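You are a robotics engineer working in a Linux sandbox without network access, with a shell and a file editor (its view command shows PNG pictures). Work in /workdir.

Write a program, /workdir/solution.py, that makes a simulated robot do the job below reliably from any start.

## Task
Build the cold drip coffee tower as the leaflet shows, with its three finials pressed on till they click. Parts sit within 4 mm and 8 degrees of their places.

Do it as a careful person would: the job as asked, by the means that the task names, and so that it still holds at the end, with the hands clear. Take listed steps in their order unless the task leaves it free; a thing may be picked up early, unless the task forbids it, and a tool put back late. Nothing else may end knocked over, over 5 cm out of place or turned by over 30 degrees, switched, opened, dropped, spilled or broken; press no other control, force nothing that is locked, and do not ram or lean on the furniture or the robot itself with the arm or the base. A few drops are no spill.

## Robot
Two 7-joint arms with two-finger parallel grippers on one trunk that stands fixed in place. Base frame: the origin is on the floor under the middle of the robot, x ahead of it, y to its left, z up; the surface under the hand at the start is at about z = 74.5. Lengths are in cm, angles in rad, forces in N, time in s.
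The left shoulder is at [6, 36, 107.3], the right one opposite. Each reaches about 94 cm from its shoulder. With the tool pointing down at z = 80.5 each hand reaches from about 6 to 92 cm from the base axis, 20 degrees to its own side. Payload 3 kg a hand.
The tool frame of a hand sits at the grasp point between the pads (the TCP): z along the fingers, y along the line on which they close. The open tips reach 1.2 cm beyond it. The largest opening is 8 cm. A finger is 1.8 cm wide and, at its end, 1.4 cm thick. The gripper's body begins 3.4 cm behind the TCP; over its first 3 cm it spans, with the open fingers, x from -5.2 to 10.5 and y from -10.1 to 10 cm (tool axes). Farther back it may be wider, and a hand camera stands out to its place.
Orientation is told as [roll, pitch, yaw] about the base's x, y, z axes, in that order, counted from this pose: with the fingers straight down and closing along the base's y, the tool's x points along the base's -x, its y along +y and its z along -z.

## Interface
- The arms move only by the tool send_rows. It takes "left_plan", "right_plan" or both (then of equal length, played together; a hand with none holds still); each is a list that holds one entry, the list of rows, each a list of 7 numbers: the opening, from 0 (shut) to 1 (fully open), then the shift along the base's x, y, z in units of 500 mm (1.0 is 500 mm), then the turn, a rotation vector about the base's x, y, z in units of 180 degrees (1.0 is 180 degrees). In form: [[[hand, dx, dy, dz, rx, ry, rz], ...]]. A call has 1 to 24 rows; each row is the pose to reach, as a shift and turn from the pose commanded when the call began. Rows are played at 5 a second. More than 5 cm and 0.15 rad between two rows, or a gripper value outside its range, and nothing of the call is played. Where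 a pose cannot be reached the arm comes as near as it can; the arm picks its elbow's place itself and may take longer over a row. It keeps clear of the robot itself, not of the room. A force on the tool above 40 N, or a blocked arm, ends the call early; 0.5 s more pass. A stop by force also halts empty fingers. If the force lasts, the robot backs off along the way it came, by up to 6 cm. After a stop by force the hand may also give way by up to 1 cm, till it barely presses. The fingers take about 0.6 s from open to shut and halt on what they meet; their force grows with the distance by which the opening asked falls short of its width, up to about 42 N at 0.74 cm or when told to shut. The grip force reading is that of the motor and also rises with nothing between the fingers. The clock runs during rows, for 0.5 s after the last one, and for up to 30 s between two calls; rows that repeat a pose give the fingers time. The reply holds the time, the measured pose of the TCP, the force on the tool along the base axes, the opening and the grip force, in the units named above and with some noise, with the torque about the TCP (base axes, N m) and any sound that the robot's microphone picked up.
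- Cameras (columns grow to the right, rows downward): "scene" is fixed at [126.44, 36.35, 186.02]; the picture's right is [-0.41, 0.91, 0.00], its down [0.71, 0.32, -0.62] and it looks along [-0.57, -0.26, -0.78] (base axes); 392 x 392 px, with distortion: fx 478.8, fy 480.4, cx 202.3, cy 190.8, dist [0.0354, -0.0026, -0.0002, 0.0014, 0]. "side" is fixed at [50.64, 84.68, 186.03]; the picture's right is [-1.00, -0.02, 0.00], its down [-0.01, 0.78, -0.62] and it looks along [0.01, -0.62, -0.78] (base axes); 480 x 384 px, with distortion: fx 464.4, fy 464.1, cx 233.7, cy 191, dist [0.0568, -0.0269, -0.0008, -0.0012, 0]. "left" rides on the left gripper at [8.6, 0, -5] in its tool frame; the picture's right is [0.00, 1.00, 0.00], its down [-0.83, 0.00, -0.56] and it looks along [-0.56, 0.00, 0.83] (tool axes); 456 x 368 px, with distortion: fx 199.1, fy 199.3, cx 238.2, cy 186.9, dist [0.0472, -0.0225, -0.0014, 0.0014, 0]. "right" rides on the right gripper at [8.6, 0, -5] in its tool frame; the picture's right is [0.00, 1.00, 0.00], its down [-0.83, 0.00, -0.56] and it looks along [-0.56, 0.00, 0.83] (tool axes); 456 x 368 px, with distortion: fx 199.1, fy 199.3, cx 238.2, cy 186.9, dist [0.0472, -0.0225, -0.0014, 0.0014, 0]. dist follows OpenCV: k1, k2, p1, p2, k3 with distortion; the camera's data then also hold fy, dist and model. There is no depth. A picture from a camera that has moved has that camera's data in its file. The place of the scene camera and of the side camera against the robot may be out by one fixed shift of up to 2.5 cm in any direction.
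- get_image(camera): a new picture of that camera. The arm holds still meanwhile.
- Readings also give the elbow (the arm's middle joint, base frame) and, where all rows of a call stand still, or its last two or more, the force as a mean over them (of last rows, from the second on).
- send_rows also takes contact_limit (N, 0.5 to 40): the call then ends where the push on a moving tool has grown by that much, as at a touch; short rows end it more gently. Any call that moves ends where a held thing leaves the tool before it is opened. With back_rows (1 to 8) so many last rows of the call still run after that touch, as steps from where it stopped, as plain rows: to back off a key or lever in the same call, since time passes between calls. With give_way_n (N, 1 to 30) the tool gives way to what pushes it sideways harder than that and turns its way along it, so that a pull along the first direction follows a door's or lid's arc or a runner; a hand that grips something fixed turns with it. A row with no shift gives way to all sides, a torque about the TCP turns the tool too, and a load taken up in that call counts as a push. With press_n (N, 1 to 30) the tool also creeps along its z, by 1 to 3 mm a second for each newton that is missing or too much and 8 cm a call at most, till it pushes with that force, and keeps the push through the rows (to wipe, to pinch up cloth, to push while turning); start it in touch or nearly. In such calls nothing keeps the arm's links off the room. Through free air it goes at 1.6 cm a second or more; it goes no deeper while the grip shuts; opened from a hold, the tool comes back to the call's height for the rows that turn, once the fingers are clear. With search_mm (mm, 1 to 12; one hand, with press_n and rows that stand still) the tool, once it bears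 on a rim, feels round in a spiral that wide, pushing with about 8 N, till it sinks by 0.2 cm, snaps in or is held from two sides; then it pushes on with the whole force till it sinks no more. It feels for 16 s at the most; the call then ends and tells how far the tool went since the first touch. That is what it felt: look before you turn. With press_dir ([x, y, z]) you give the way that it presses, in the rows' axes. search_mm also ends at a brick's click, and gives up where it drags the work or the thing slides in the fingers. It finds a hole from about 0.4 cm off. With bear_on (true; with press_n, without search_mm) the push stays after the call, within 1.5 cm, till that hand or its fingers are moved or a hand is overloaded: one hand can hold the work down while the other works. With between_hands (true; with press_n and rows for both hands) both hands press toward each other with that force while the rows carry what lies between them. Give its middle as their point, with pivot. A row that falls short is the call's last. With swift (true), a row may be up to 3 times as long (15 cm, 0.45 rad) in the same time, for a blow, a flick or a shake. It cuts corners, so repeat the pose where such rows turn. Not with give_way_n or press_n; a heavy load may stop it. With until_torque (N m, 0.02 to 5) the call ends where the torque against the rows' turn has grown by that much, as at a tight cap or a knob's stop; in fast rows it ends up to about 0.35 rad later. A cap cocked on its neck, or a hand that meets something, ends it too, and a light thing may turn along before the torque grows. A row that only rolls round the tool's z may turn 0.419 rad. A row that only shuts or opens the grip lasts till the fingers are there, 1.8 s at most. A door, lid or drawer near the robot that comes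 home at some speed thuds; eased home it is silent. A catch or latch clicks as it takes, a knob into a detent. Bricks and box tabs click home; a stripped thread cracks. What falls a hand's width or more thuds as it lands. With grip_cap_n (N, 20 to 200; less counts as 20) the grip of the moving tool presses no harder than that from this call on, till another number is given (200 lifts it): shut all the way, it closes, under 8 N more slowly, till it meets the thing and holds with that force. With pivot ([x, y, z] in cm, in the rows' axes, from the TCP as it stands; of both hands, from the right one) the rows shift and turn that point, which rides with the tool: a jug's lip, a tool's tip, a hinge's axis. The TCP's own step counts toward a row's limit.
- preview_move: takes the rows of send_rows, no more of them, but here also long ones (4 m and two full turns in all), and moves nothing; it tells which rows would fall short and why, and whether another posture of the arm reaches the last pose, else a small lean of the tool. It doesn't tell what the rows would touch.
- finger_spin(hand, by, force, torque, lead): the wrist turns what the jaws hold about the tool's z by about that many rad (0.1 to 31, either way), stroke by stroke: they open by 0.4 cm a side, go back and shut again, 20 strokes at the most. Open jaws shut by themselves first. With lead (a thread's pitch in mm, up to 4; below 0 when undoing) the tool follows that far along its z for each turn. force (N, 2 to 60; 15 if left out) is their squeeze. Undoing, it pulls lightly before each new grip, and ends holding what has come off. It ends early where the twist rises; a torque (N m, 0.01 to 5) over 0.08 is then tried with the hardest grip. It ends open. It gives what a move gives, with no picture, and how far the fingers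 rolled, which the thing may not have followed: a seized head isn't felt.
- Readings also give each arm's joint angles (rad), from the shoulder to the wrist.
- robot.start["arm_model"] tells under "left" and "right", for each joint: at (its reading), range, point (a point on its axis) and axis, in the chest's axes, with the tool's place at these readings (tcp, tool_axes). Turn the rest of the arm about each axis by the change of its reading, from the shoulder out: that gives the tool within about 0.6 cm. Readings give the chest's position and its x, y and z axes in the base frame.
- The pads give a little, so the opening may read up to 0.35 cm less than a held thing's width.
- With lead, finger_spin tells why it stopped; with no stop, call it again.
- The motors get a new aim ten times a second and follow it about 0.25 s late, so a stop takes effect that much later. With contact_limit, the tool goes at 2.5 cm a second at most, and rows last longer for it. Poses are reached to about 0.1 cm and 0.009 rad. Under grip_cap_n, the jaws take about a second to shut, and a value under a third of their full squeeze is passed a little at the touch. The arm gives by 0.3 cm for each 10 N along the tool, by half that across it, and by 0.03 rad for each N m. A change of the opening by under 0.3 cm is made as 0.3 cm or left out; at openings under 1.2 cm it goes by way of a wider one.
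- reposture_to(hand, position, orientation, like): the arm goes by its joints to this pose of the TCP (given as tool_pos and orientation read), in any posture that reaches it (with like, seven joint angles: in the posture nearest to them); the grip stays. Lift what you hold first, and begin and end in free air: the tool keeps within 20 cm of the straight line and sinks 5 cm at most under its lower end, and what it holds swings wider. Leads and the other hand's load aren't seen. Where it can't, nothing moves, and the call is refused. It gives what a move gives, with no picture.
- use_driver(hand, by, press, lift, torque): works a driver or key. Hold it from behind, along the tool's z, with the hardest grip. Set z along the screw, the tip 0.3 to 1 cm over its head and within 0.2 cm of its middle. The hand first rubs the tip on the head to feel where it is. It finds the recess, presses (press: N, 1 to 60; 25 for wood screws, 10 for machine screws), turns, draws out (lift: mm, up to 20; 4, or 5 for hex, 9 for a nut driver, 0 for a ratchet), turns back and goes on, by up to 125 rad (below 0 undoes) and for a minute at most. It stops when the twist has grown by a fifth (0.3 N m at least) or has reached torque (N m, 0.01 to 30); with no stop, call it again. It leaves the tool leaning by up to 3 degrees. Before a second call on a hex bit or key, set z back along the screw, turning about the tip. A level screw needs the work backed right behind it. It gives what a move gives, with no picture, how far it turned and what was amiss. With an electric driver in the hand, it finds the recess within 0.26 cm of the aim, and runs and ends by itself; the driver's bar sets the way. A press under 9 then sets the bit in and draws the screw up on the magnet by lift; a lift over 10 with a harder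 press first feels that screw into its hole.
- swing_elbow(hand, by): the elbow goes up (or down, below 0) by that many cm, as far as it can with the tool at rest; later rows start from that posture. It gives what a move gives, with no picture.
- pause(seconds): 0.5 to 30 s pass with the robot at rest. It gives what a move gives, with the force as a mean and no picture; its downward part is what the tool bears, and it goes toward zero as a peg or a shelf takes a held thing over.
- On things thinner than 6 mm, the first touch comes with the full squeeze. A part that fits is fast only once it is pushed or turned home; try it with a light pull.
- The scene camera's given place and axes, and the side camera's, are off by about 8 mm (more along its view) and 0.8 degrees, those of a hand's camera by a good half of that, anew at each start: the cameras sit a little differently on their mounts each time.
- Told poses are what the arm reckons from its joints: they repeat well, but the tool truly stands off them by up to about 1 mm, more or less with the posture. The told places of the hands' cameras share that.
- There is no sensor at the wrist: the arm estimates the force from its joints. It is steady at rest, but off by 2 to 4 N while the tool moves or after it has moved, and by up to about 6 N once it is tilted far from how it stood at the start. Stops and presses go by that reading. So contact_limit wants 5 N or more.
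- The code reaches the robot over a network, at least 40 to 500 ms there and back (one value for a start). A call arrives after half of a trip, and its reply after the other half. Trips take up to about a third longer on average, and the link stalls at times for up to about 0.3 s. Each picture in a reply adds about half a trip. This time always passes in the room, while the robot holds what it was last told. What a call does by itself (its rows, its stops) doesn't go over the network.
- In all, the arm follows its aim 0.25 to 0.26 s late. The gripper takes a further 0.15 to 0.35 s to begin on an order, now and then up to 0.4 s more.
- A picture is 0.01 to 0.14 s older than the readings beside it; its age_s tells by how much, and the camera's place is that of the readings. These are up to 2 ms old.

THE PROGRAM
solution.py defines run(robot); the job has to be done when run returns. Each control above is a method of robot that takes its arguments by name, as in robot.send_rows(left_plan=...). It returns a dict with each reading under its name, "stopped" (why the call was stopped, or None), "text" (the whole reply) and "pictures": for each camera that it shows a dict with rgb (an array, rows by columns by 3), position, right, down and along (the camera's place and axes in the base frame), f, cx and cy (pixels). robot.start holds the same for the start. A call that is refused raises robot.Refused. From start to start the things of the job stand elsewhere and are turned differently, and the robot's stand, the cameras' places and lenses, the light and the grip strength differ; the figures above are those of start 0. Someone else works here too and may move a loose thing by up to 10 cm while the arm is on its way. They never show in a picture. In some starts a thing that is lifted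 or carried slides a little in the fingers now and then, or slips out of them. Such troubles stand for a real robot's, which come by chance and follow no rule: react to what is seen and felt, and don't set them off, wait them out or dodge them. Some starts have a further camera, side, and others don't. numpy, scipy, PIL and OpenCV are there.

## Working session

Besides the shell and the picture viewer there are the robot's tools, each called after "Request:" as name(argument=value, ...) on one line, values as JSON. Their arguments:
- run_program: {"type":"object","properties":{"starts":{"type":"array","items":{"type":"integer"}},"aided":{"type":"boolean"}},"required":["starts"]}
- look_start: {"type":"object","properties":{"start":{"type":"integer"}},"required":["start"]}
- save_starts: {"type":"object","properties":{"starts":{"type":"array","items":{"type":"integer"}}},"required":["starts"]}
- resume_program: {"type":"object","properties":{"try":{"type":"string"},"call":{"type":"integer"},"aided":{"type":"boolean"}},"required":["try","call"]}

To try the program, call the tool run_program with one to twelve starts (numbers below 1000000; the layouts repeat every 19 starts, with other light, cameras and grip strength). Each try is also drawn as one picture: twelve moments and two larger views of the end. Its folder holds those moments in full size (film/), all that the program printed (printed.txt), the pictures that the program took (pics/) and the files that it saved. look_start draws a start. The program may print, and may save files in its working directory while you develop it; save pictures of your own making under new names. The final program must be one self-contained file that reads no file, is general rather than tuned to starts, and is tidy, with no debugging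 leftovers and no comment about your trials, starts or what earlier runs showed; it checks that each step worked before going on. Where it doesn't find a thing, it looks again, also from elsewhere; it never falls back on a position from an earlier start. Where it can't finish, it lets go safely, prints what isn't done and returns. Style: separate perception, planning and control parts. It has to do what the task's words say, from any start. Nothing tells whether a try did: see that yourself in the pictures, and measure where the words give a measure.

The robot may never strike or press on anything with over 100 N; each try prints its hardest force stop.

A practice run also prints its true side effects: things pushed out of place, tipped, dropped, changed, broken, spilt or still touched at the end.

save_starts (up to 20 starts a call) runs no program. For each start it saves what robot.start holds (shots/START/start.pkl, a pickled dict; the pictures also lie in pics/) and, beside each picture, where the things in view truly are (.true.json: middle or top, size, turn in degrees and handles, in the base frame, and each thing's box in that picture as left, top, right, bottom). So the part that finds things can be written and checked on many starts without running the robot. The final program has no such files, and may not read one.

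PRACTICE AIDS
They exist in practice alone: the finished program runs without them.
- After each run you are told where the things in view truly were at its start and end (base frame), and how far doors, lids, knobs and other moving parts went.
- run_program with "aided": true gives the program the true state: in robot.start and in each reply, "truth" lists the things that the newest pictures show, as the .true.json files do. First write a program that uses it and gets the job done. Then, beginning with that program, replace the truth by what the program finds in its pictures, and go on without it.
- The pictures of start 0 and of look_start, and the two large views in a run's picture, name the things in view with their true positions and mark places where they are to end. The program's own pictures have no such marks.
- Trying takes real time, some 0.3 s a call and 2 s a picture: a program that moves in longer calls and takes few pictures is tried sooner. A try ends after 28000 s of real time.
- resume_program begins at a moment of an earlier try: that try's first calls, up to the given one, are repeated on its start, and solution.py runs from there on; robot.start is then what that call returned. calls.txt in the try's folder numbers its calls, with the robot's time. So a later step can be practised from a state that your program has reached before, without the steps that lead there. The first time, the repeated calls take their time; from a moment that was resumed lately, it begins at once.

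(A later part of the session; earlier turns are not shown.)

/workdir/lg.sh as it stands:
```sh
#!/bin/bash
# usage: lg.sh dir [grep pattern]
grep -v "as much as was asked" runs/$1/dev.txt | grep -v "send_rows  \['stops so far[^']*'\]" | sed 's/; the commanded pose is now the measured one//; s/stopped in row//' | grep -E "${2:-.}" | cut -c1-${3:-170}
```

Request:
run_program(starts=[20,23,24,38,21,26,29,30,32,34,36,41], aided=true)

```text
start 20: the program ran to its end; ended at 1082 s after 752 calls; force stops 0; side effects: none; picture: runs/024_start20/film.png
truly, at the start (base frame, cm): drip tower base middle [54.8, 3.6, 76.3], turned -102.0 degrees; drip carafe middle [61.8, 18.6, 79.0], turned 179.0 degrees; short tower post middle [69.6, 31.5, 81.8], turned -89.0 degrees; long tower post middle [67.2, -12.4, 82.4], turned -85.0 degrees; short tower post middle [69.6, 27.0, 81.8], turned -89.0 degrees; long tower post middle [67.6, -16.9, 82.4], turned -85.0 degrees; short tower post middle [69.6, 22.5, 81.8], turned -89.0 degrees; long tower post middle [68.1, -21.4, 82.4], turned -85.0 degrees; tower deck middle [53.0, 38.6, 77.1], turned -89.0 degrees; tower deck middle [52.3, -30.1, 77.1], turned -85.0 degrees; grounds glass middle [69.5, 56.1, 77.3], turned -173.0 degrees; filter stone middle [46.8, 18.2, 78.7], turned -141.0 degrees; water flask middle [73.7, -34.6, 80.4], turned 88.0 degrees; flask lid middle [59.0, -15.7, 77.0], turned -85.0 degrees; finial middle [46.3, -12.1, 76.5], turned 38.0 degrees; finial middle [44.6, -19.5, 76.5], turned -107.0 degrees
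truly, at the end (base frame, cm): drip tower base middle [54.8, 3.6, 76.3], turned -102.0 degrees; drip carafe middle [54.8, 3.6, 80.5], turned -165.0 degrees; short tower post middle [50.7, -1.0, 83.0], turned 179.0 degrees; long tower post middle [50.7, -1.0, 94.9], turned -81.0 degrees; short tower post middle [60.9, 2.4, 83.0], turned -68.0 degrees; long tower post middle [60.9, 2.4, 94.9], turned -102.0 degrees; short tower post middle [52.9, 9.5, 83.0], turned -86.0 degrees; long tower post middle [52.9, 9.5, 94.9], turned -34.0 degrees; tower deck middle [54.8, 3.6, 87.6], turned -102.0 degrees; tower deck middle [54.8, 3.7, 100.6], turned -162.0 degrees; grounds glass middle [54.9, 3.6, 89.8], turned 151.0 degrees; filter stone middle [55.0, 3.7, 92.0], turned -156.0 degrees; water flask middle [54.9, 3.8, 102.9], turned 89.0 degrees; flask lid middle [54.8, 3.8, 109.5], turned -78.0 degrees; finial middle [50.7, -1.0, 102.1], turned 38.0 degrees; finial middle [52.9, 9.5, 102.1], turned -108.0 degrees
Trying again: the deck slipped out of the right hand
Trying again: the deck slipped out of the right hand
The tower is built.

start 23: the program ran to its end; ended at 1544 s after 788 calls; force stops 0; side effects: none; picture: runs/024_start23/film.png
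truly, at the start (base frame, cm): drip tower base middle [57.9, 5.7, 76.3], turned 63.0 degrees; drip carafe middle [62.7, 25.9, 79.3], turned -112.0 degrees; short tower post middle [71.2, 32.4, 81.8], turned -89.0 degrees; long tower post middle [72.1, -13.3, 82.4], turned -89.0 degrees; short tower post middle [71.3, 27.9, 81.8], turned -89.0 degrees; long tower post middle [72.2, -17.8, 82.4], turned -89.0 degrees; short tower post middle [71.4, 23.4, 81.8], turned -89.0 degrees; long tower post middle [72.3, -22.3, 82.4], turned -89.0 degrees; tower deck middle [54.6, 39.2, 77.1], turned -89.0 degrees; tower deck middle [56.0, -29.9, 77.1], turned -89.0 degrees; grounds glass middle [69.5, 43.3, 80.1], turned -89.0 degrees; filter stone middle [50.9, 25.4, 79.1], turned -89.0 degrees; water flask middle [77.5, -29.6, 80.4], turned 100.0 degrees; flask lid middle [64.0, -12.2, 77.0], turned -132.0 degrees; finial middle [57.9, -19.1, 76.5], turned 99.0 degrees; finial middle [56.4, -15.3, 76.5], turned -3.0 degrees
truly, at the end (base frame, cm): drip tower base middle [58.0, 5.7, 76.3], turned 63.0 degrees; drip carafe middle [57.9, 5.7, 80.5], turned 153.0 degrees; short tower post middle [63.2, 9.2, 83.0], turned -170.0 degrees; long tower post middle [58.3, -0.4, 94.9], turned -86.0 degrees; short tower post middle [58.3, -0.5, 83.0], turned -89.0 degrees; long tower post middle [52.4, 8.5, 94.9], turned -84.0 degrees; short tower post middle [52.4, 8.5, 83.0], turned -81.0 degrees; long tower post middle [63.2, 9.2, 95.0], turned -98.0 degrees; tower deck middle [58.0, 5.7, 87.6], turned -56.0 degrees; tower deck middle [58.0, 5.7, 100.6], turned -56.0 degrees; grounds glass middle [58.0, 5.8, 89.8], turned -93.0 degrees; filter stone middle [58.1, 5.7,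 92.0], turned -89.0 degrees; water flask middle [58.0, 5.7, 102.9], turned 99.0 degrees; flask lid middle [58.0, 5.8, 109.5], turned -138.0 degrees; finial middle [63.1, 9.1, 102.1], turned 99.0 degrees; finial middle [52.4, 8.5, 102.1], turned -5.0 degrees
Trying again: the finial does not go in
The tower is built.

start 24: the program ran to its end; ended at 1402 s after 828 calls; force stops 0; side effects: none; picture: runs/024_start24/film.png
truly, at the start (base frame, cm): drip tower base middle [50.7, 9.9, 76.3], turned 75.0 degrees; drip carafe middle [48.9, 30.9, 79.3], turned -90.0 degrees; short tower post middle [63.0, 37.0, 81.8], turned -92.0 degrees; long tower post middle [64.1, -8.8, 82.4], turned -93.0 degrees; short tower post middle [63.0, 32.5, 81.8], turned -90.0 degrees; long tower post middle [63.8, -13.3, 82.4], turned -93.0 degrees; short tower post middle [63.0, 28.0, 81.8], turned -90.0 degrees; long tower post middle [63.6, -17.8, 82.4], turned -93.0 degrees; tower deck middle [46.5, 44.2, 77.1], turned -90.0 degrees; tower deck middle [46.7, -24.1, 77.1], turned -93.0 degrees; grounds glass middle [77.2, 43.9, 77.3], turned 34.0 degrees; filter stone middle [67.5, 54.2, 78.6], turned 61.0 degrees; water flask middle [59.0, -34.7, 80.4], turned -167.0 degrees; flask lid middle [55.5, -10.9, 77.0], turned -93.0 degrees; finial middle [42.8, -7.7, 76.5], turned 127.0 degrees; finial middle [57.0, -3.6, 75.5], turned 164.0 degrees
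truly, at the end (base frame, cm): drip tower base middle [50.7, 9.9, 76.3], turned 75.0 degrees; drip carafe middle [50.7, 9.9, 80.5], turned -100.0 degrees; short tower post middle [44.8, 11.6, 83.0], turned -81.0 degrees; long tower post middle [52.3, 3.9, 94.9], turned -89.0 degrees; short tower post middle [55.1, 14.3, 83.0], turned -102.0 degrees; long tower post middle [44.8, 11.6, 94.9], turned -92.0 degrees; short tower post middle [52.3, 3.9, 83.0], turned -97.0 degrees; long tower post middle [55.1, 14.3, 94.9], turned -105.0 degrees; tower deck middle [50.8, 10.0, 100.6], turned -166.0 degrees; tower deck middle [50.8, 9.9, 87.6], turned 75.0 degrees; grounds glass middle [50.7, 9.9, 89.8], turned 86.0 degrees; filter stone middle [50.8, 9.9, 92.0], turned 57.0 degrees; water flask middle [50.8, 10.1, 102.9], turned -172.0 degrees; flask lid middle [50.8, 10.1, 109.5], turned -94.0 degrees; finial middle [55.1, 14.3, 102.1], turned 127.0 degrees; finial middle [44.8, 11.6, 102.1], turned 84.0 degrees
Trying again: the right arm was held up: None
The tower is built.

start 38: the program ran to its end; ended at 1483 s after 797 calls; force stops 0; side effects: none; picture: runs/024_start38/film.png
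truly, at the start (base frame, cm): drip tower base middle [44.1, 3.4, 76.3], turned 85.0 degrees; drip carafe middle [51.9, 23.2, 79.3], turned -86.0 degrees; short tower post middle [62.9, 30.4, 81.8], turned -86.0 degrees; long tower post middle [63.0, -14.3, 82.4], turned -96.0 degrees; short tower post middle [63.2, 25.9, 81.8], turned -86.0 degrees; long tower post middle [62.5, -18.8, 82.4], turned -96.0 degrees; short tower post middle [63.5, 21.4, 81.8], turned -86.0 degrees; long tower post middle [62.0, -23.2, 82.4], turned -96.0 degrees; tower deck middle [46.0, 36.5, 77.1], turned -86.0 degrees; tower deck middle [44.8, -28.6, 77.1], turned -96.0 degrees; grounds glass middle [74.6, 38.3, 77.3], turned 104.0 degrees; filter stone middle [36.3, 23.6, 78.6], turned 28.0 degrees; water flask middle [65.1, -33.0, 80.4], turned 3.0 degrees; flask lid middle [54.3, -15.8, 77.0], turned -96.0 degrees; finial middle [46.0, -10.5, 76.5], turned -60.0 degrees; finial middle [41.7, -16.2, 76.5], turned -90.0 degrees
truly, at the end (base frame, cm): drip tower base middle [44.1, 3.4, 76.3], turned 85.0 degrees; drip carafe middle [44.0, 3.4, 80.5], turned -118.0 degrees; short tower post middle [46.7, -2.3, 83.0], turned -113.0 degrees; long tower post middle [46.7, -2.2, 94.9], turned -97.0 degrees; short tower post middle [37.9, 4.0, 83.0], turned -41.0 degrees; long tower post middle [37.9, 4.0, 94.9], turned -80.0 degrees; short tower post middle [47.6, 8.5, 83.0], turned -123.0 degrees; long tower post middle [47.6, 8.5, 95.0], turned -97.0 degrees; tower deck middle [44.1, 3.5, 100.6], turned -155.0 degrees; tower deck middle [44.1, 3.4, 87.6], turned 85.0 degrees; grounds glass middle [44.1, 3.5, 89.8], turned 164.0 degrees; filter stone middle [44.1, 3.5, 92.0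], turned 21.0 degrees; water flask middle [44.1, 3.5, 102.9], turned 7.0 degrees; flask lid middle [44.2, 3.5, 109.5], turned -94.0 degrees; finial middle [37.9, 4.0, 102.1], turned -57.0 degrees; finial middle [47.6, 8.5, 102.1], turned -109.0 degrees
Trying again: the finial slipped out of the right hand
Trying again: the left arm finds no way to the finial
Trying again: the right arm finds no way to the finial
Trying again: the left arm finds no way to the finial
The tower is built.

start 21: the program ran to its end; ended at 1049 s after 713 calls; force stops 0; side effects: none; picture: runs/024_start21/film.png
truly, at the start (base frame, cm): drip tower base middle [58.6, 0.5, 76.3], turned 79.0 degrees; drip carafe middle [64.7, 18.5, 79.3], turned 161.0 degrees; short tower post middle [74.2, 27.6, 81.8], turned -91.0 degrees; long tower post middle [73.0, -18.0, 82.4], turned -90.0 degrees; short tower post middle [74.1, 23.1, 81.8], turned -91.0 degrees; long tower post middle [73.0, -22.5, 82.4], turned -90.0 degrees; short tower post middle [74.0, 18.6, 81.8], turned -91.0 degrees; long tower post middle [73.0, -27.0, 82.4], turned -90.0 degrees; tower deck middle [57.8, 35.2, 77.1], turned -91.0 degrees; tower deck middle [56.5, -34.2, 77.1], turned -90.0 degrees; grounds glass middle [82.7, 31.0, 77.3], turned -130.0 degrees; filter stone middle [49.3, 23.0, 79.1], turned -15.0 degrees; water flask middle [75.6, -43.4, 80.4], turned 113.0 degrees; flask lid middle [66.3, -19.9, 77.0], turned -153.0 degrees; finial middle [58.1, -22.4, 76.5], turned -4.0 degrees; finial middle [59.8, -14.3, 75.5], turned -92.0 degrees
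truly, at the end (base frame, cm): drip tower base middle [58.6, 0.5, 76.3], turned 79.0 degrees; drip carafe middle [58.7, 0.5, 80.5], turned 145.0 degrees; short tower post middle [60.6, -5.4, 83.0], turned -98.0 degrees; long tower post middle [60.6, -5.3, 94.9], turned -89.0 degrees; short tower post middle [52.6, 1.8, 83.0], turned -57.0 degrees; long tower post middle [52.6, 1.8, 94.9], turned -97.0 degrees; short tower post middle [62.7, 5.2, 83.0], turned -137.0 degrees; long tower post middle [62.7, 5.3, 94.9], turned -99.0 degrees; tower deck middle [58.7, 0.6, 100.6], turned -161.0 degrees; tower deck middle [58.7, 0.6, 87.6], turned -42.0 degrees; grounds glass middle [58.7, 0.5, 89.8], turned -96.0 degrees; filter stone middle [58.7, 0.4, 92.0], turned -14.0 degrees; water flask middle [58.6, 0.7, 102.9], turned 111.0 degrees; flask lid middle [58.6, 0.7, 109.5], turned -154.0 degrees; finial middle [52.6, 1.8, 102.1], turned -4.0 degrees; finial middle [60.6, -5.3, 102.1], turned -92.0 degrees
The tower is built.

start 26: the program ran to its end; ended at 1076 s after 713 calls; force stops 0; side effects: none; picture: runs/024_start26/film.png
truly, at the start (base frame, cm): drip tower base middle [46.5, 10.6, 76.3], turned -98.0 degrees; drip carafe middle [42.3, 27.4, 79.3], turned 42.0 degrees; short tower post middle [56.5, 35.7, 81.8], turned -99.0 degrees; long tower post middle [58.0, -8.0, 82.4], turned -90.0 degrees; short tower post middle [55.8, 31.3, 81.8], turned -99.0 degrees; long tower post middle [58.0, -12.5, 82.4], turned -90.0 degrees; short tower post middle [55.0, 26.9, 81.8], turned -99.0 degrees; long tower post middle [58.0, -17.0, 82.4], turned -90.0 degrees; tower deck middle [41.4, 45.5, 77.1], turned -99.0 degrees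; tower deck middle [41.5, -24.2, 77.1], turned -90.0 degrees; grounds glass middle [56.8, 59.2, 77.3], turned -12.0 degrees; filter stone middle [35.2, 32.7, 79.1], turned -99.0 degrees; water flask middle [63.0, -32.2, 80.4], turned 72.0 degrees; flask lid middle [50.3, -7.4, 77.0], turned -116.0 degrees; finial middle [43.5, -10.1, 76.5], turned 145.0 degrees; finial middle [36.1, -13.6, 76.5], turned 130.0 degrees
truly, at the end (base frame, cm): drip tower base middle [46.5, 10.6, 76.3], turned -98.0 degrees; drip carafe middle [46.5, 10.6, 80.5], turned 39.0 degrees; short tower post middle [52.6, 9.7, 83.1], turned -71.0 degrees; long tower post middle [52.7, 9.7, 95.0], turned -95.0 degrees; short tower post middle [44.1, 16.4, 83.1], turned -90.0 degrees; long tower post middle [42.7, 5.8, 94.9], turned -94.0 degrees; short tower post middle [42.7, 5.7, 83.0], turned -127.0 degrees; long tower post middle [44.1, 16.4, 95.0], turned -49.0 degrees; tower deck middle [46.5, 10.6, 87.6], turned -98.0 degrees; tower deck middle [46.5, 10.6, 100.6], turned 142.0 degrees; grounds glass middle [46.4, 10.6, 89.8], turned -33.0 degrees; filter stone middle [46.5, 10.5, 92.0], turned -108.0 degrees; water flask middle [46.5, 10.6, 102.9], turned 75.0 degrees; flask lid middle [46.5, 10.7, 109.5], turned -115.0 degrees; finial middle [52.6, 9.7, 102.1], turned 145.0 degrees; finial middle [44.1, 16.4, 102.1], turned 131.0 degrees
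The tower is built.

start 29: the program ran to its end; ended at 1446 s after 775 calls; force stops 0; side effects: none; picture: runs/024_start29/film.png
truly, at the start (base frame, cm): drip tower base middle [45.7, -1.3, 76.3], turned -104.0 degrees; drip carafe middle [49.8, 16.6, 79.3], turned 157.0 degrees; short tower post middle [58.7, 27.2, 81.8], turned -93.0 degrees; long tower post middle [58.0, -18.0, 82.4], turned -90.0 degrees; short tower post middle [58.4, 22.7, 81.8], turned -93.0 degrees; long tower post middle [58.0, -22.5, 82.4], turned -90.0 degrees; short tower post middle [58.2, 18.2, 81.8], turned -93.0 degrees; long tower post middle [58.0, -27.0, 82.4], turned -90.0 degrees; tower deck middle [42.6, 35.3, 77.1], turned -93.0 degrees; tower deck middle [41.5, -34.2, 77.1], turned -90.0 degrees; grounds glass middle [59.7, 32.8, 79.9], turned -87.0 degrees; filter stone middle [37.7, 18.4, 79.1], turned 167.0 degrees; water flask middle [72.1, -41.8, 77.5], turned 73.0 degrees; flask lid middle [49.5, -20.5, 77.0], turned -90.0 degrees; finial middle [47.5, -13.1, 75.5], turned 19.0 degrees; finial middle [39.3, -20.6, 76.5], turned -90.0 degrees
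truly, at the end (base frame, cm): drip tower base middle [45.7, -1.3, 76.3], turned -104.0 degrees; drip carafe middle [45.7, -1.3, 80.5], turned 130.0 degrees; short tower post middle [41.4, -5.7, 83.0], turned -121.0 degrees; long tower post middle [41.4, -5.7, 94.9], turned -82.0 degrees; short tower post middle [51.7, -2.8, 83.0], turned -69.0 degrees; long tower post middle [51.7, -2.8, 94.9], turned -111.0 degrees; short tower post middle [44.0, 4.7, 83.0], turned -89.0 degrees; long tower post middle [44.0, 4.7, 94.9], turned -53.0 degrees; tower deck middle [45.7, -1.3, 100.6], turned -104.0 degrees; tower deck middle [45.7, -1.3, 87.6], turned -104.0 degrees; grounds glass middle [45.7, -1.3, 89.8], turned -92.0 degrees; filter stone middle [45.8, -1.3, 92.0], turned 164.0 degrees; water flask middle [45.8, -1.3, 102.9], turned 50.0 degrees; flask lid middle [45.8, -1.3, 109.5], turned -93.0 degrees; finial middle [51.7, -2.8, 102.1], turned 45.0 degrees; finial middle [41.4, -5.8, 102.1], turned -91.0 degrees
Trying again: the finial is not where it was
Trying again: the right arm finds no way to the lid
The tower is built.

start 30: the program ran to its end; ended at 1262 s after 734 calls; force stops 0; side effects: dt finial3 is still touched; picture: runs/024_start30/film.png
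truly, at the start (base frame, cm): drip tower base middle [54.4, 5.7, 76.3], turned -26.0 degrees; drip carafe middle [59.6, 24.3, 79.3], turned -136.0 degrees; short tower post middle [65.9, 32.5, 81.8], turned -89.0 degrees; long tower post middle [69.7, -13.1, 82.4], turned -91.0 degrees; short tower post middle [66.0, 28.0, 81.8], turned -89.0 degrees; long tower post middle [69.6, -17.6, 82.4], turned -91.0 degrees; short tower post middle [66.1, 23.5, 81.8], turned -89.0 degrees; long tower post middle [69.5, -22.1, 82.4], turned -91.0 degrees; tower deck middle [49.2, 39.3, 77.1], turned -89.0 degrees; tower deck middle [52.8, -29.0, 77.1], turned -91.0 degrees; grounds glass middle [68.2, 47.4, 79.9], turned -125.0 degrees; filter stone middle [46.7, 27.1, 79.1], turned 89.0 degrees; water flask middle [71.4, -40.7, 80.4], turned 97.0 degrees; flask lid middle [61.1, -15.5, 77.0], turned -91.0 degrees; finial middle [39.3, -15.5, 75.5], turned 94.0 degrees; finial middle [54.4, -15.2, 76.5], turned -157.0 degrees
truly, at the end (base frame, cm): drip tower base middle [54.4, 5.7, 76.3], turned -26.0 degrees; drip carafe middle [54.5, 5.6, 80.5], turned -157.0 degrees; short tower post middle [48.2, 5.3, 83.0], turned -63.0 degrees; long tower post middle [57.8, 0.7, 94.9], turned -88.0 degrees; short tower post middle [57.1, 11.3, 83.0], turned -86.0 degrees; long tower post middle [48.2, 5.3, 94.9], turned -91.0 degrees; short tower post middle [57.9, 0.6, 83.0], turned -86.0 degrees; long tower post middle [57.1, 11.3, 94.9], turned -81.0 degrees; tower deck middle [54.4, 5.7, 100.6], turned -146.0 degrees; tower deck middle [54.4, 5.7, 87.6], turned 94.0 degrees; grounds glass middle [54.5, 5.6, 89.8], turned -152.0 degrees; filter stone middle [54.5, 5.6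, 92.0], turned 88.0 degrees; water flask middle [71.4, -40.7, 80.4], turned 97.0 degrees; flask lid middle [61.1, -15.5, 77.0], turned -91.0 degrees; finial middle [48.2, 5.3, 102.1], turned -14.0 degrees; finial middle [57.8, 0.7, 102.1], turned -155.0 degrees
Trying again: the finial has shifted
Trying again: the fingers closed to 1.35 cm on the finial
Trying again: the finial is not where it was
Trying again: the fingers closed to 1.35 cm on the finial
Trying again: the right arm finds no way to carry the finial
Trying again: the right arm finds no way to carry the finial
Trying again: the right arm finds no way to carry the finial
Trying again: the right arm finds no way to carry the finial
Trying again: the right arm finds no way to carry the finial
Trying again: the right arm finds no way to carry the finial
Trying again: the right arm finds no way to carry the finial
Trying again: the right arm finds no way to carry the finial
Trying again: the right arm finds no way to carry the finial
Trying again: the right arm finds no way to carry the finial
Trying again: the right arm finds no way to carry the finial
Trying again: the right arm finds no way to carry the finial
Trying again: the right arm finds no way to carry the finial
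Trying again: the right arm finds no way to carry the finial
Trying again: the right arm finds no way to carry the finial
Trying again: the right arm finds no way to carry the finial
Trying again: the right arm finds no way to carry the finial
Trying again: the right arm finds no way to carry the finial
Giving up: the tries for the finial are used up
Trying again: the right arm finds no way to carry the finial
Trying again: the right arm finds no way to carry the finial
Trying again: the right arm finds no way to carry the finial
Not done: finial, flask, lid.

start 32: the program ran to its end; ended at 1100 s after 738 calls; force stops 0; side effects: none; picture: runs/024_start32/film.png
truly, at the start (base frame, cm): drip tower base middle [60.7, 8.8, 76.3], turned -103.0 degrees; drip carafe middle [67.1, 24.8, 79.3], turned -110.0 degrees; short tower post middle [75.4, 36.9, 81.8], turned -81.0 degrees; long tower post middle [73.0, -8.0, 82.4], turned -90.0 degrees; short tower post middle [76.1, 32.4, 81.8], turned -81.0 degrees; long tower post middle [73.0, -12.5, 82.4], turned -90.0 degrees; short tower post middle [76.8, 28.0, 81.8], turned -81.0 degrees; long tower post middle [73.0, -17.0, 82.4], turned -90.0 degrees; tower deck middle [58.0, 41.3, 77.1], turned -81.0 degrees; tower deck middle [56.5, -24.2, 77.1], turned -90.0 degrees; grounds glass middle [85.3, 46.5, 77.3], turned -80.0 degrees; filter stone middle [56.2, 27.2, 79.1], turned -81.0 degrees; water flask middle [75.3, -34.3, 80.4], turned -114.0 degrees; flask lid middle [64.5, -10.5, 77.0], turned -90.0 degrees; finial middle [57.0, -8.0, 76.5], turned -90.0 degrees; finial middle [54.5, -12.5, 76.5], turned -90.0 degrees
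truly, at the end (base frame, cm): drip tower base middle [60.6, 8.8, 76.3], turned -103.0 degrees; drip carafe middle [60.7, 8.7, 80.5], turned -136.0 degrees; short tower post middle [66.7, 7.4, 83.0], turned -46.0 degrees; long tower post middle [66.7, 7.4, 94.9], turned -106.0 degrees; short tower post middle [56.4, 4.2, 83.0], turned -141.0 degrees; long tower post middle [58.8, 14.7, 94.9], turned -54.0 degrees; short tower post middle [58.8, 14.7, 83.0], turned -87.0 degrees; long tower post middle [56.4, 4.2, 94.9], turned -93.0 degrees; tower deck middle [60.7, 8.8, 87.6], turned -103.0 degrees; tower deck middle [60.7, 8.8, 100.6], turned -103.0 degrees; grounds glass middle [60.7, 8.8, 89.8], turned 77.0 degrees; filter stone middle [60.7, 8.7, 92.0], turned -79.0 degrees; water flask middle [60.6, 8.8, 102.9], turned -117.0 degrees; flask lid middle [60.5, 8.8, 109.5], turned -88.0 degrees; finial middle [56.4, 4.2, 102.1], turned -90.0 degrees; finial middle [58.8, 14.7, 102.1], turned -90.0 degrees
The tower is built.

start 34: the program ran to its end; ended at 1181 s after 743 calls; force stops 0; side effects: none; picture: runs/024_start34/film.png
truly, at the start (base frame, cm): drip tower base middle [52.6, 9.2, 76.3], turned -103.0 degrees; drip carafe middle [56.4, 29.7, 79.3], turned 67.0 degrees; short tower post middle [65.2, 35.0, 81.8], turned -95.0 degrees; long tower post middle [63.0, -8.0, 82.4], turned -90.0 degrees; short tower post middle [64.8, 30.5, 81.8], turned -95.0 degrees; long tower post middle [63.0, -12.5, 82.4], turned -90.0 degrees; short tower post middle [64.4, 26.0, 81.8], turned -95.0 degrees; long tower post middle [63.0, -17.0, 82.4], turned -90.0 degrees; tower deck middle [49.3, 43.5, 77.1], turned -95.0 degrees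; tower deck middle [46.5, -24.2, 77.1], turned -90.0 degrees; grounds glass middle [60.9, 55.3, 77.7], turned 154.0 degrees; filter stone middle [40.0, 29.9, 79.1], turned 146.0 degrees; water flask middle [63.3, -35.4, 80.4], turned 16.0 degrees; flask lid middle [54.5, -10.5, 77.0], turned -90.0 degrees; finial middle [58.5, -3.1, 75.5], turned -10.0 degrees; finial middle [44.4, -14.1, 76.5], turned -93.0 degrees
truly, at the end (base frame, cm): drip tower base middle [52.6, 9.2, 76.3], turned -103.0 degrees; drip carafe middle [52.6, 9.2, 80.5], turned 50.0 degrees; short tower post middle [58.6, 7.8, 83.0], turned -70.0 degrees; long tower post middle [58.6, 7.8, 95.0], turned -86.0 degrees; short tower post middle [48.4, 4.7, 83.0], turned -138.0 degrees; long tower post middle [48.4, 4.7, 94.9], turned -107.0 degrees; short tower post middle [50.8, 15.1, 83.0], turned -95.0 degrees; long tower post middle [50.7, 15.1, 94.9], turned -54.0 degrees; tower deck middle [52.6, 9.2, 87.6], turned -103.0 degrees; tower deck middle [52.6, 9.2, 100.6], turned 137.0 degrees; grounds glass middle [52.6, 9.1, 89.8], turned 88.0 degrees; filter stone middle [52.6, 9.1, 92.0], turned 150.0 degrees; water flask middle [52.6, 9.2, 102.9], turned 19.0 degrees; flask lid middle [52.6, 9.3, 109.5], turned -85.0 degrees; finial middle [48.4, 4.7, 102.1], turned -133.0 degrees; finial middle [58.6, 7.8, 102.1], turned -94.0 degrees
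The tower is built.

start 36: the program ran to its end; ended at 1146 s after 722 calls; force stops 0; side effects: none; picture: runs/024_start36/film.png
truly, at the start (base frame, cm): drip tower base middle [57.5, 4.5, 76.3], turned -126.0 degrees; drip carafe middle [63.7, 23.3, 79.3], turned -58.0 degrees; short tower post middle [73.6, 32.6, 81.8], turned -90.0 degrees; long tower post middle [73.0, -13.0, 82.4], turned -90.0 degrees; short tower post middle [73.6, 28.1, 81.8], turned -90.0 degrees; long tower post middle [73.0, -17.5, 82.4], turned -90.0 degrees; short tower post middle [73.5, 23.6, 81.8], turned -90.0 degrees; long tower post middle [73.0, -22.0, 82.4], turned -90.0 degrees; tower deck middle [57.1, 39.9, 77.1], turned -90.0 degrees; tower deck middle [56.5, -29.2, 77.1], turned -90.0 degrees; grounds glass middle [82.2, 49.2, 77.3], turned 119.0 degrees; filter stone middle [51.8, 24.4, 79.1], turned 92.0 degrees; water flask middle [76.7, -36.9, 80.4], turned 159.0 degrees; flask lid middle [64.5, -15.5, 77.0], turned -90.0 degrees; finial middle [58.2, -18.1, 76.5], turned -40.0 degrees; finial middle [52.9, -10.9, 76.5], turned 119.0 degrees
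truly, at the end (base frame, cm): drip tower base middle [57.5, 4.4, 76.3], turned -125.0 degrees; drip carafe middle [57.6, 4.4, 80.5], turned -54.0 degrees; short tower post middle [51.9, 1.9, 83.0], turned -45.0 degrees; long tower post middle [62.6, 0.8, 94.9], turned -87.0 degrees; short tower post middle [62.6, 0.8, 83.0], turned -30.0 degrees; long tower post middle [51.9, 1.9, 94.9], turned -59.0 degrees; short tower post middle [58.1, 10.6, 83.0], turned -95.0 degrees; long tower post middle [58.1, 10.6, 95.0], turned -65.0 degrees; tower deck middle [57.6, 4.5, 100.6], turned -125.0 degrees; tower deck middle [57.6, 4.4, 87.6], turned -125.0 degrees; grounds glass middle [57.6, 4.3, 89.8], turned 133.0 degrees; filter stone middle [57.6, 4.4, 92.0], turned 94.0 degrees; water flask middle [57.5, 4.5, 102.9], turned 159.0 degrees; flask lid middle [57.5, 4.6, 109.5], turned -92.0 degrees; finial middle [51.9, 1.8, 102.1], turned -40.0 degrees; finial middle [62.6, 0.8, 102.1], turned 120.0 degrees
The tower is built.

start 41: the program ran to its end; ended at 1371 s after 809 calls; force stops 0; side effects: none; picture: runs/024_start41/film.png
truly, at the start (base frame, cm): drip tower base middle [58.9, -1.2, 76.3], turned -77.0 degrees; drip carafe middle [60.8, 13.9, 79.0], turned 69.0 degrees; short tower post middle [68.0, 27.0, 81.8], turned -90.0 degrees; long tower post middle [68.2, -17.7, 82.4], turned -89.0 degrees; short tower post middle [68.0, 22.5, 81.8], turned -90.0 degrees; long tower post middle [68.3, -22.2, 82.4], turned -89.0 degrees; short tower post middle [68.0, 18.0, 81.8], turned -90.0 degrees; long tower post middle [68.4, -26.7, 82.4], turned -89.0 degrees; tower deck middle [51.5, 34.2, 77.1], turned -90.0 degrees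; tower deck middle [52.1, -34.3, 77.1], turned -89.0 degrees; grounds glass middle [75.2, 41.9, 77.7], turned 98.0 degrees; filter stone middle [47.2, 22.9, 79.1], turned -178.0 degrees; water flask middle [82.3, -38.0, 77.5], turned 92.0 degrees; flask lid middle [59.7, -20.4, 77.0], turned -89.0 degrees; finial middle [52.9, -13.5, 75.5], turned -168.0 degrees; finial middle [48.1, -23.2, 76.5], turned -116.0 degrees
truly, at the end (base frame, cm): drip tower base middle [58.9, -1.2, 76.3], turned -77.0 degrees; drip carafe middle [58.9, -1.2, 80.5], turned 43.0 degrees; short tower post middle [57.2, -7.1, 83.0], turned -134.0 degrees; long tower post middle [57.2, -7.1, 94.9], turned -84.0 degrees; short tower post middle [64.9, 0.2, 83.0], turned -141.0 degrees; long tower post middle [65.0, 0.2, 95.0], turned -89.0 degrees; short tower post middle [54.7, 3.3, 83.0], turned -88.0 degrees; long tower post middle [54.8, 3.4, 94.9], turned -108.0 degrees; tower deck middle [59.0, -1.1, 100.6], turned -77.0 degrees; tower deck middle [59.0, -1.2, 87.6], turned -76.0 degrees; grounds glass middle [59.0, -1.3, 89.8], turned 98.0 degrees; filter stone middle [59.0, -1.3, 92.0], turned 179.0 degrees; water flask middle [59.1, -1.0, 102.9], turned 30.0 degrees; flask lid middle [59.1, -1.0, 109.5], turned -87.0 degrees; finial middle [57.2, -7.1, 102.1], turned -94.0 degrees; finial middle [54.7, 3.4, 102.1], turned -116.0 degrees
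Trying again: the carafe slipped out of the left hand
Trying again: the finial is not where it was
The tower is built.
```

```bash
cd /workdir; ./lg.sh 024_start30 | awk '/SEATED deck/{c++} c>=2' | head -90
```

```text
811s c484 p140 SEATED deck [ 54.27   5.74 100.7 ] err[-0.13 -0.06  0.1 ] t0.0/0 s0.75 dyaw-0.1 cpu 113
832s c496 p143 inspect finial 3 [ 39.26 -15.6   75.6 ] err[-0.84 -6.6   0.2 ] t90.0/113 s0.47 moved 0.0
838s c499 p144 MISHAP the finial has shifted
838s c499 p144 BLOCKER finial None
861s c512 p147 inspect finial 3 [39.92 -9.09 75.48] err[-0.18 -0.09  0.08] t114.6/113 s0.72 moved 6.5
877s c517 p148   confirm [39.92 -9.09 75.48] err[-0.18 -0.09  0.08] t114.5/113 s0.72
877s c517 p148 inspect finial 4 [39.92 -9.09 75.47] err[-0.18 -0.09  0.07] t114.8/113 s0.68 moved 0.0
877s c517 p148 PICK finial left c11.5 seat lean 25 slant 90
880s c519 p149   confirm [39.92 -9.07 75.47] err[-0.18 -0.07  0.07] t114.7/113 s0.72
886s c522 p149   gap 1.85 q [ 1.41  0.51 -0.49  2.31 -0.82  0.11  1.62]
902s c532 p152   load [0. 0. 0.] [ 0.  0. -0.] s0.61
902s c532 p152   tower True 0.70 ['[48.    5.24 95.  ] err[-0.2  -0.06  0.1 ] t0.0/0 s0.50']
905s c534 p153   load [0. 0. 0.] [ 0.  0. -0.] s0.62
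905s c534 p153   tower True 0.71 ['[47.99  5.24 95.  ] err[-0.21 -0.06  0.1 ] t0.0/0 s0.50']
907s c535 p153   over [ 47.88   5.22 103.67] err[-0.22 -0.08  0.07] t0.0/2 s0.62 lean 90
910s c536 p153   left 0.02
917s c542 p155 SEATED finial [ 48.06   5.26 102.24] err[-0.14 -0.04  0.04] t0.0/0 s0.80 cpu 132
927s c547 p156   left 0.04
930s c548 p156     send_rows  ['heard: snap'] [48.35, 5.18, 104.29] [-1.2, 2.6, 29.2] 0.0
941s c552 p156 REPOSTURE left
951s c561 p159 inspect finial 3 [ 53.19 -10.55  76.7 ] err[-1.21  4.65  0.2 ] t0.0/0 s0.67 moved 0.0
964s c565 p160   confirm [ 53.19 -10.55  76.71] err[-1.21  4.65  0.21] t0.0/0 s0.67
964s c565 p160 inspect finial 4 [ 53.19 -10.55  76.71] err[-1.21  4.65  0.21] t0.0/0 s0.63 moved 0.0
964s c565 p160 PICK finial right c3.4 seat lean 0 slant 0
967s c567 p161   confirm [ 53.17 -10.55  76.71] err[-1.23  4.65  0.21] t0.0/0 s0.67
970s c568 p161 MISHAP the fingers closed to 1.35 cm on the finial
974s c570 p161 BLOCKER finial None
978s c571 p161   elbow [-0.54  0.8   0.99  2.18 -1.04  0.77 -0.4 ] [-0.08  0.52  0.53  2.24 -0.53  0.52 -0.71] [0.04 0.03 0.03]
992s c581 p164 inspect finial 3 NONE 
992s c581 p164 MISHAP the finial is not where it was
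1011s c595 p168 search_near finial ['[ 54.51 -15.27  76.69] err[ 0.11 -0.07  0.19] t0.0/0 s0.63', '[ 48.06   5.26 102.24] err[-0.14 -0.04  0.14] t0.0/0 s0.80', '[53.61 -5
1016s c597 p168 BLOCKER finial None
1030s c606 p171 inspect finial 3 [ 54.53 -15.3   76.69] err[ 0.13 -0.1   0.19] t0.0/0 s0.67 moved 0.0
1035s c609 p172   confirm [ 54.53 -15.3   76.67] err[ 0.13 -0.1   0.17] t0.0/0 s0.67
1035s c609 p172 inspect finial 4 [ 54.53 -15.3   76.67] err[ 0.13 -0.1   0.17] t0.0/0 s0.65 moved 0.0
1035s c609 p172 PICK finial right c4.3 seat lean 0 slant 0
1038s c611 p173   confirm [ 54.53 -15.3   76.7 ] err[ 0.13 -0.1   0.2 ] t0.0/0 s0.67
1041s c612 p173 MISHAP the fingers closed to 1.35 cm on the finial
1049s c616 p173 BLOCKER finial None
1064s c626 p176 inspect finial 3 [ 54.44 -15.28  76.69] err[-0.06 -0.08  0.19] t0.0/0 s0.62 moved 0.1
1069s c629 p177   confirm [ 54.44 -15.27  76.67] err[-0.06 -0.07  0.17] t0.0/0 s0.62
1069s c629 p177 inspect finial 4 [ 54.44 -15.27  76.67] err[-0.06 -0.07  0.17] t0.0/0 s0.62 moved 0.0
1069s c629 p177 PICK finial right c5.0 seat lean 0 slant 0
1072s c631 p178   confirm [ 54.44 -15.28  76.69] err[-0.06 -0.08  0.19] t0.0/0 s0.62
1078s c634 p178   gap 1.85 q [ 0.06  0.39  0.32  2.3  -0.27  0.48 -2.29]
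1094s c644 p181   load [0. 0. 0.] [ 0.  0. -0.] s0.57
1094s c644 p181   tower True 0.46 ['[57.75  0.65 95.06] err[-0.05 -0.05  0.06] t0.0/0 s0.50']
1096s c646 p182   load [0. 0. 0.] [ 0.  0. -0.] s0.52
1096s c646 p182   tower True 0.45 ['[57.77  0.65 95.06] err[-0.03 -0.05  0.06] t0.0/0 s0.50']
1098s c647 p182   over [ 57.7    0.55 103.79] err[-0.1  -0.15  0.19] t0.0/0 s0.52 lean 0
1101s c648 p182   left 0.04
1107s c654 p184 SEATED finial [ 57.71   0.62 102.31] err[-0.09  0.02  0.11] t0.0/0 s0.53 cpu 158
1115s c659 p185   left -0.09
1118s c660 p185     send_rows  ['heard: snap'] [57.87, 0.79, 104.3] [-2.7, -3.1, 30.4] 0.0
1137s c671 p188 inspect finial 3 [53.67 -5.39 75.62] err[ -4.13  -6.09 -26.48] t90.0/0 s0.70 moved 0.2
1152s c676 p189   confirm [53.66 -5.39 75.67] err[ -4.14  -6.09 -26.43] t90.0/0 s0.70
1152s c676 p189 inspect finial 4 [53.65 -5.39 75.66] err[ -4.15  -6.09 -26.44] t90.0/0 s0.67 moved 0.0
1152s c676 p189 PICK finial right c10.5 seat lean 15 slant 75
1155s c678 p190   confirm [53.65 -5.4  75.68] err[ -4.15  -6.1  -26.42] t90.0/0 s0.70
1161s c681 p190   gap 1.82 q [-0.13  0.56  0.59  2.27 -0.24  0.29 -0.93]
1177s c689 p192   elbow [ 0.79  1.    0.63  1.13 -1.42  2.22 -0.81] [ 0.95  0.93  0.33  1.14 -1.22  2.09 -0.84] [0.   0.03 0.03]
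1177s c689 p192 NOWAY right [49.24 12.61 99.5 ] [ 56.64  11.91 106.06] [ 0.47 -0.85 -0.25] [ 0.95  0.93  0.33  1.14 -1.22  2.09 -0.84]
1177s c689 p192 NOWAY right [49.24 12.61 99.5 ] [ 56.5   11.8  106.06] [ 0.67 -0.7  -0.25] [ 0.95  0.93  0.33  1.14 -1.22  2.09 -0.84]
1177s c689 p192 MISHAP the right arm finds no way to carry the finial
1179s c691 p193   load [-0.39  0.02  0.33] [-0.03  0.01 -0.04] s0.45
1179s c691 p193 PUTBACK False
1179s c691 p193 NOWAY right [49.24 12.59 99.49] [ 45.97 -45.96  80.41] [-0.26 -0.02 -0.97] [ 0.95  0.93  0.33  1.13 -1.22  2.1  -0.84]
1179s c691 p193 NOWAY right [49.24 12.59 99.49] [ 45.97 -45.74  80.37] [-0.26 -0.27 -0.93] [ 0.95  0.93  0.33  1.13 -1.22  2.1  -0.84]
1179s c691 p193 MISHAP the right arm finds no way to carry the finial
1182s c693 p194   load [ 0.39  0.   -0.16] [-0.01 -0.   -0.01] s0.60
1182s c693 p194 PUTBACK False
1182s c693 p194 NOWAY right [49.24 12.59 99.49] [ 45.55 -45.96  80.36] [-0.26 -0.02 -0.97] [ 0.95  0.93  0.33  1.13 -1.22  2.1  -0.84]
1182s c693 p194 NOWAY right [49.24 12.59 99.49] [ 45.55 -45.74  80.32] [-0.26 -0.27 -0.93] [ 0.95  0.93  0.33  1.13 -1.22  2.1  -0.84]
1182s c693 p194 MISHAP the right arm finds no way to carry the finial
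1186s c695 p195   load [0. 0. 0.] [0. 0. 0.] s0.59
1186s c695 p195 PUTBACK False
1186s c695 p195 NOWAY right [49.24 12.59 99.49] [ 45.55 -45.96  80.36] [-0.26 -0.02 -0.97] [ 0.95  0.93  0.33  1.13 -1.22  2.1  -0.84]
1186s c695 p195 NOWAY right [49.24 12.59 99.49] [ 45.55 -45.74  80.32] [-0.26 -0.27 -0.93] [ 0.95  0.93  0.33  1.13 -1.22  2.1  -0.84]
1186s c695 p195 MISHAP the right arm finds no way to carry the finial
1190s c697 p196   load [0. 0. 0.] [0. 0. 0.] s0.60
1190s c697 p196 PUTBACK False
1190s c697 p196 NOWAY right [49.24 12.59 99.49] [ 45.55 -45.96  80.36] [-0.26 -0.02 -0.97] [ 0.95  0.93  0.33  1.13 -1.22  2.1  -0.84]
1190s c697 p196 NOWAY right [49.24 12.59 99.49] [ 45.55 -45.74  80.32] [-0.26 -0.27 -0.93] [ 0.95  0.93  0.33  1.13 -1.22  2.1  -0.84]
1190s c697 p196 MISHAP the right arm finds no way to carry the finial
1194s c699 p197   load [0. 0. 0.] [0. 0. 0.] s0.59
1194s c699 p197 PUTBACK False
1194s c699 p197 NOWAY right [49.24 12.59 99.49] [ 45.55 -45.96  80.36] [-0.26 -0.02 -0.97] [ 0.95  0.93  0.33  1.13 -1.22  2.1  -0.84]
1194s c699 p197 NOWAY right [49.24 12.59 99.49] [ 45.55 -45.74  80.32] [-0.26 -0.27 -0.93] [ 0.95  0.93  0.33  1.13 -1.22  2.1  -0.84]
1194s c699 p197 MISHAP the right arm finds no way to carry the finial
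1197s c701 p198   load [0. 0. 0.] [0. 0. 0.] s0.60
```

View /workdir/runs/024_start30/film.png

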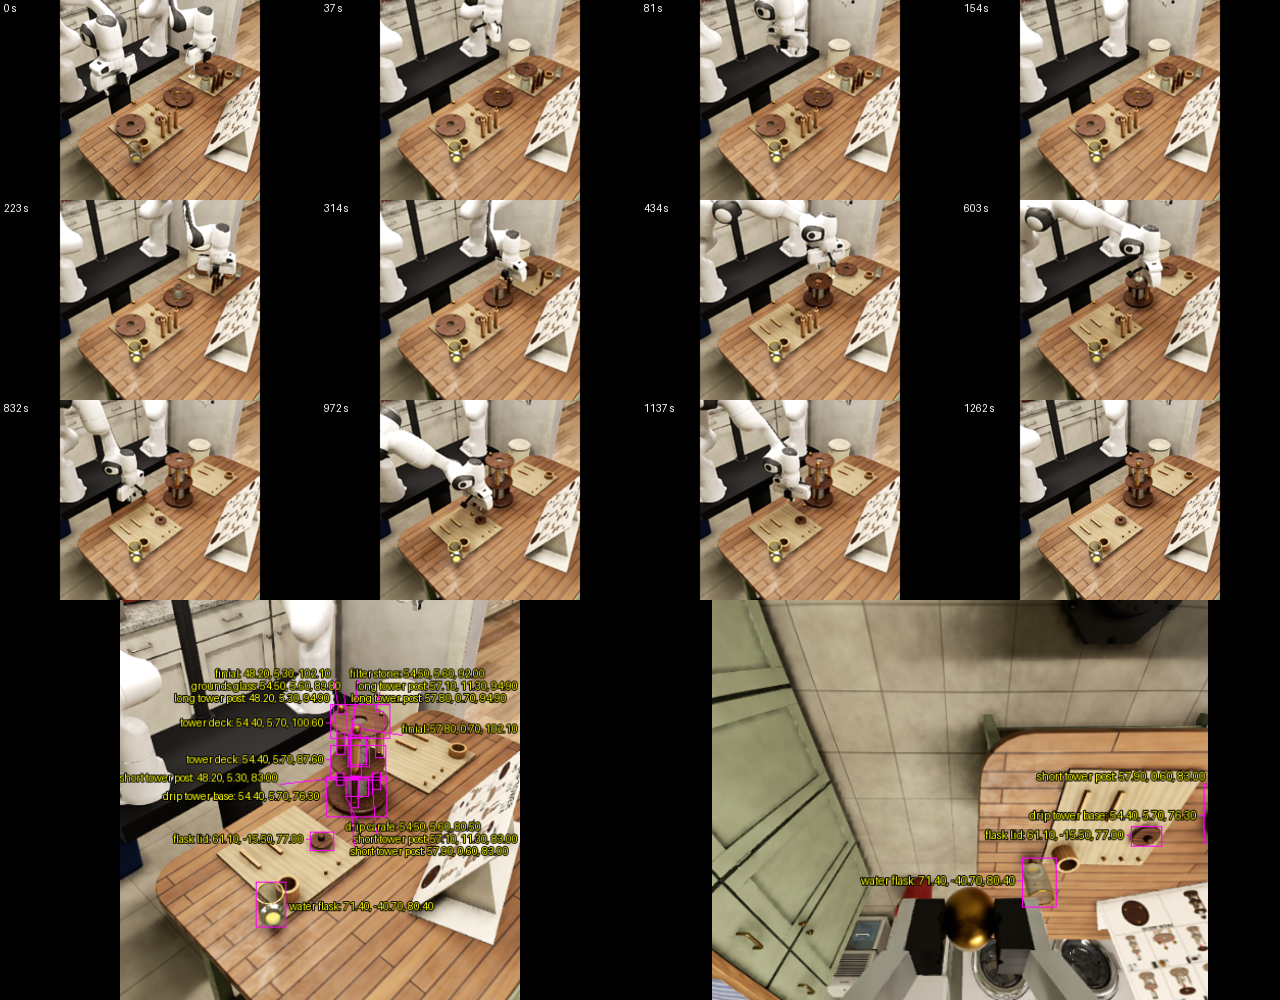

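```bash
cd /workdir; grep -c "fingers closed" runs/02[2-4]*/dev.txt | grep -v ":0"; grep -h "fingers closed" runs/0[12]*/dev.txt | cut -d' ' -f4- | sort | uniq -c
```

```text
runs/023_start20/dev.txt:8
runs/024_start30/dev.txt:2
      7 MISHAP the fingers closed to 0.0 cm on the finial
      3 MISHAP the fingers closed to 0.0 cm on the long post
      1 MISHAP the fingers closed to 1.3 cm on the finial
      2 MISHAP the fingers closed to 1.35 cm on the finial
      1 MISHAP the fingers closed to 1.4 cm on the finial
```

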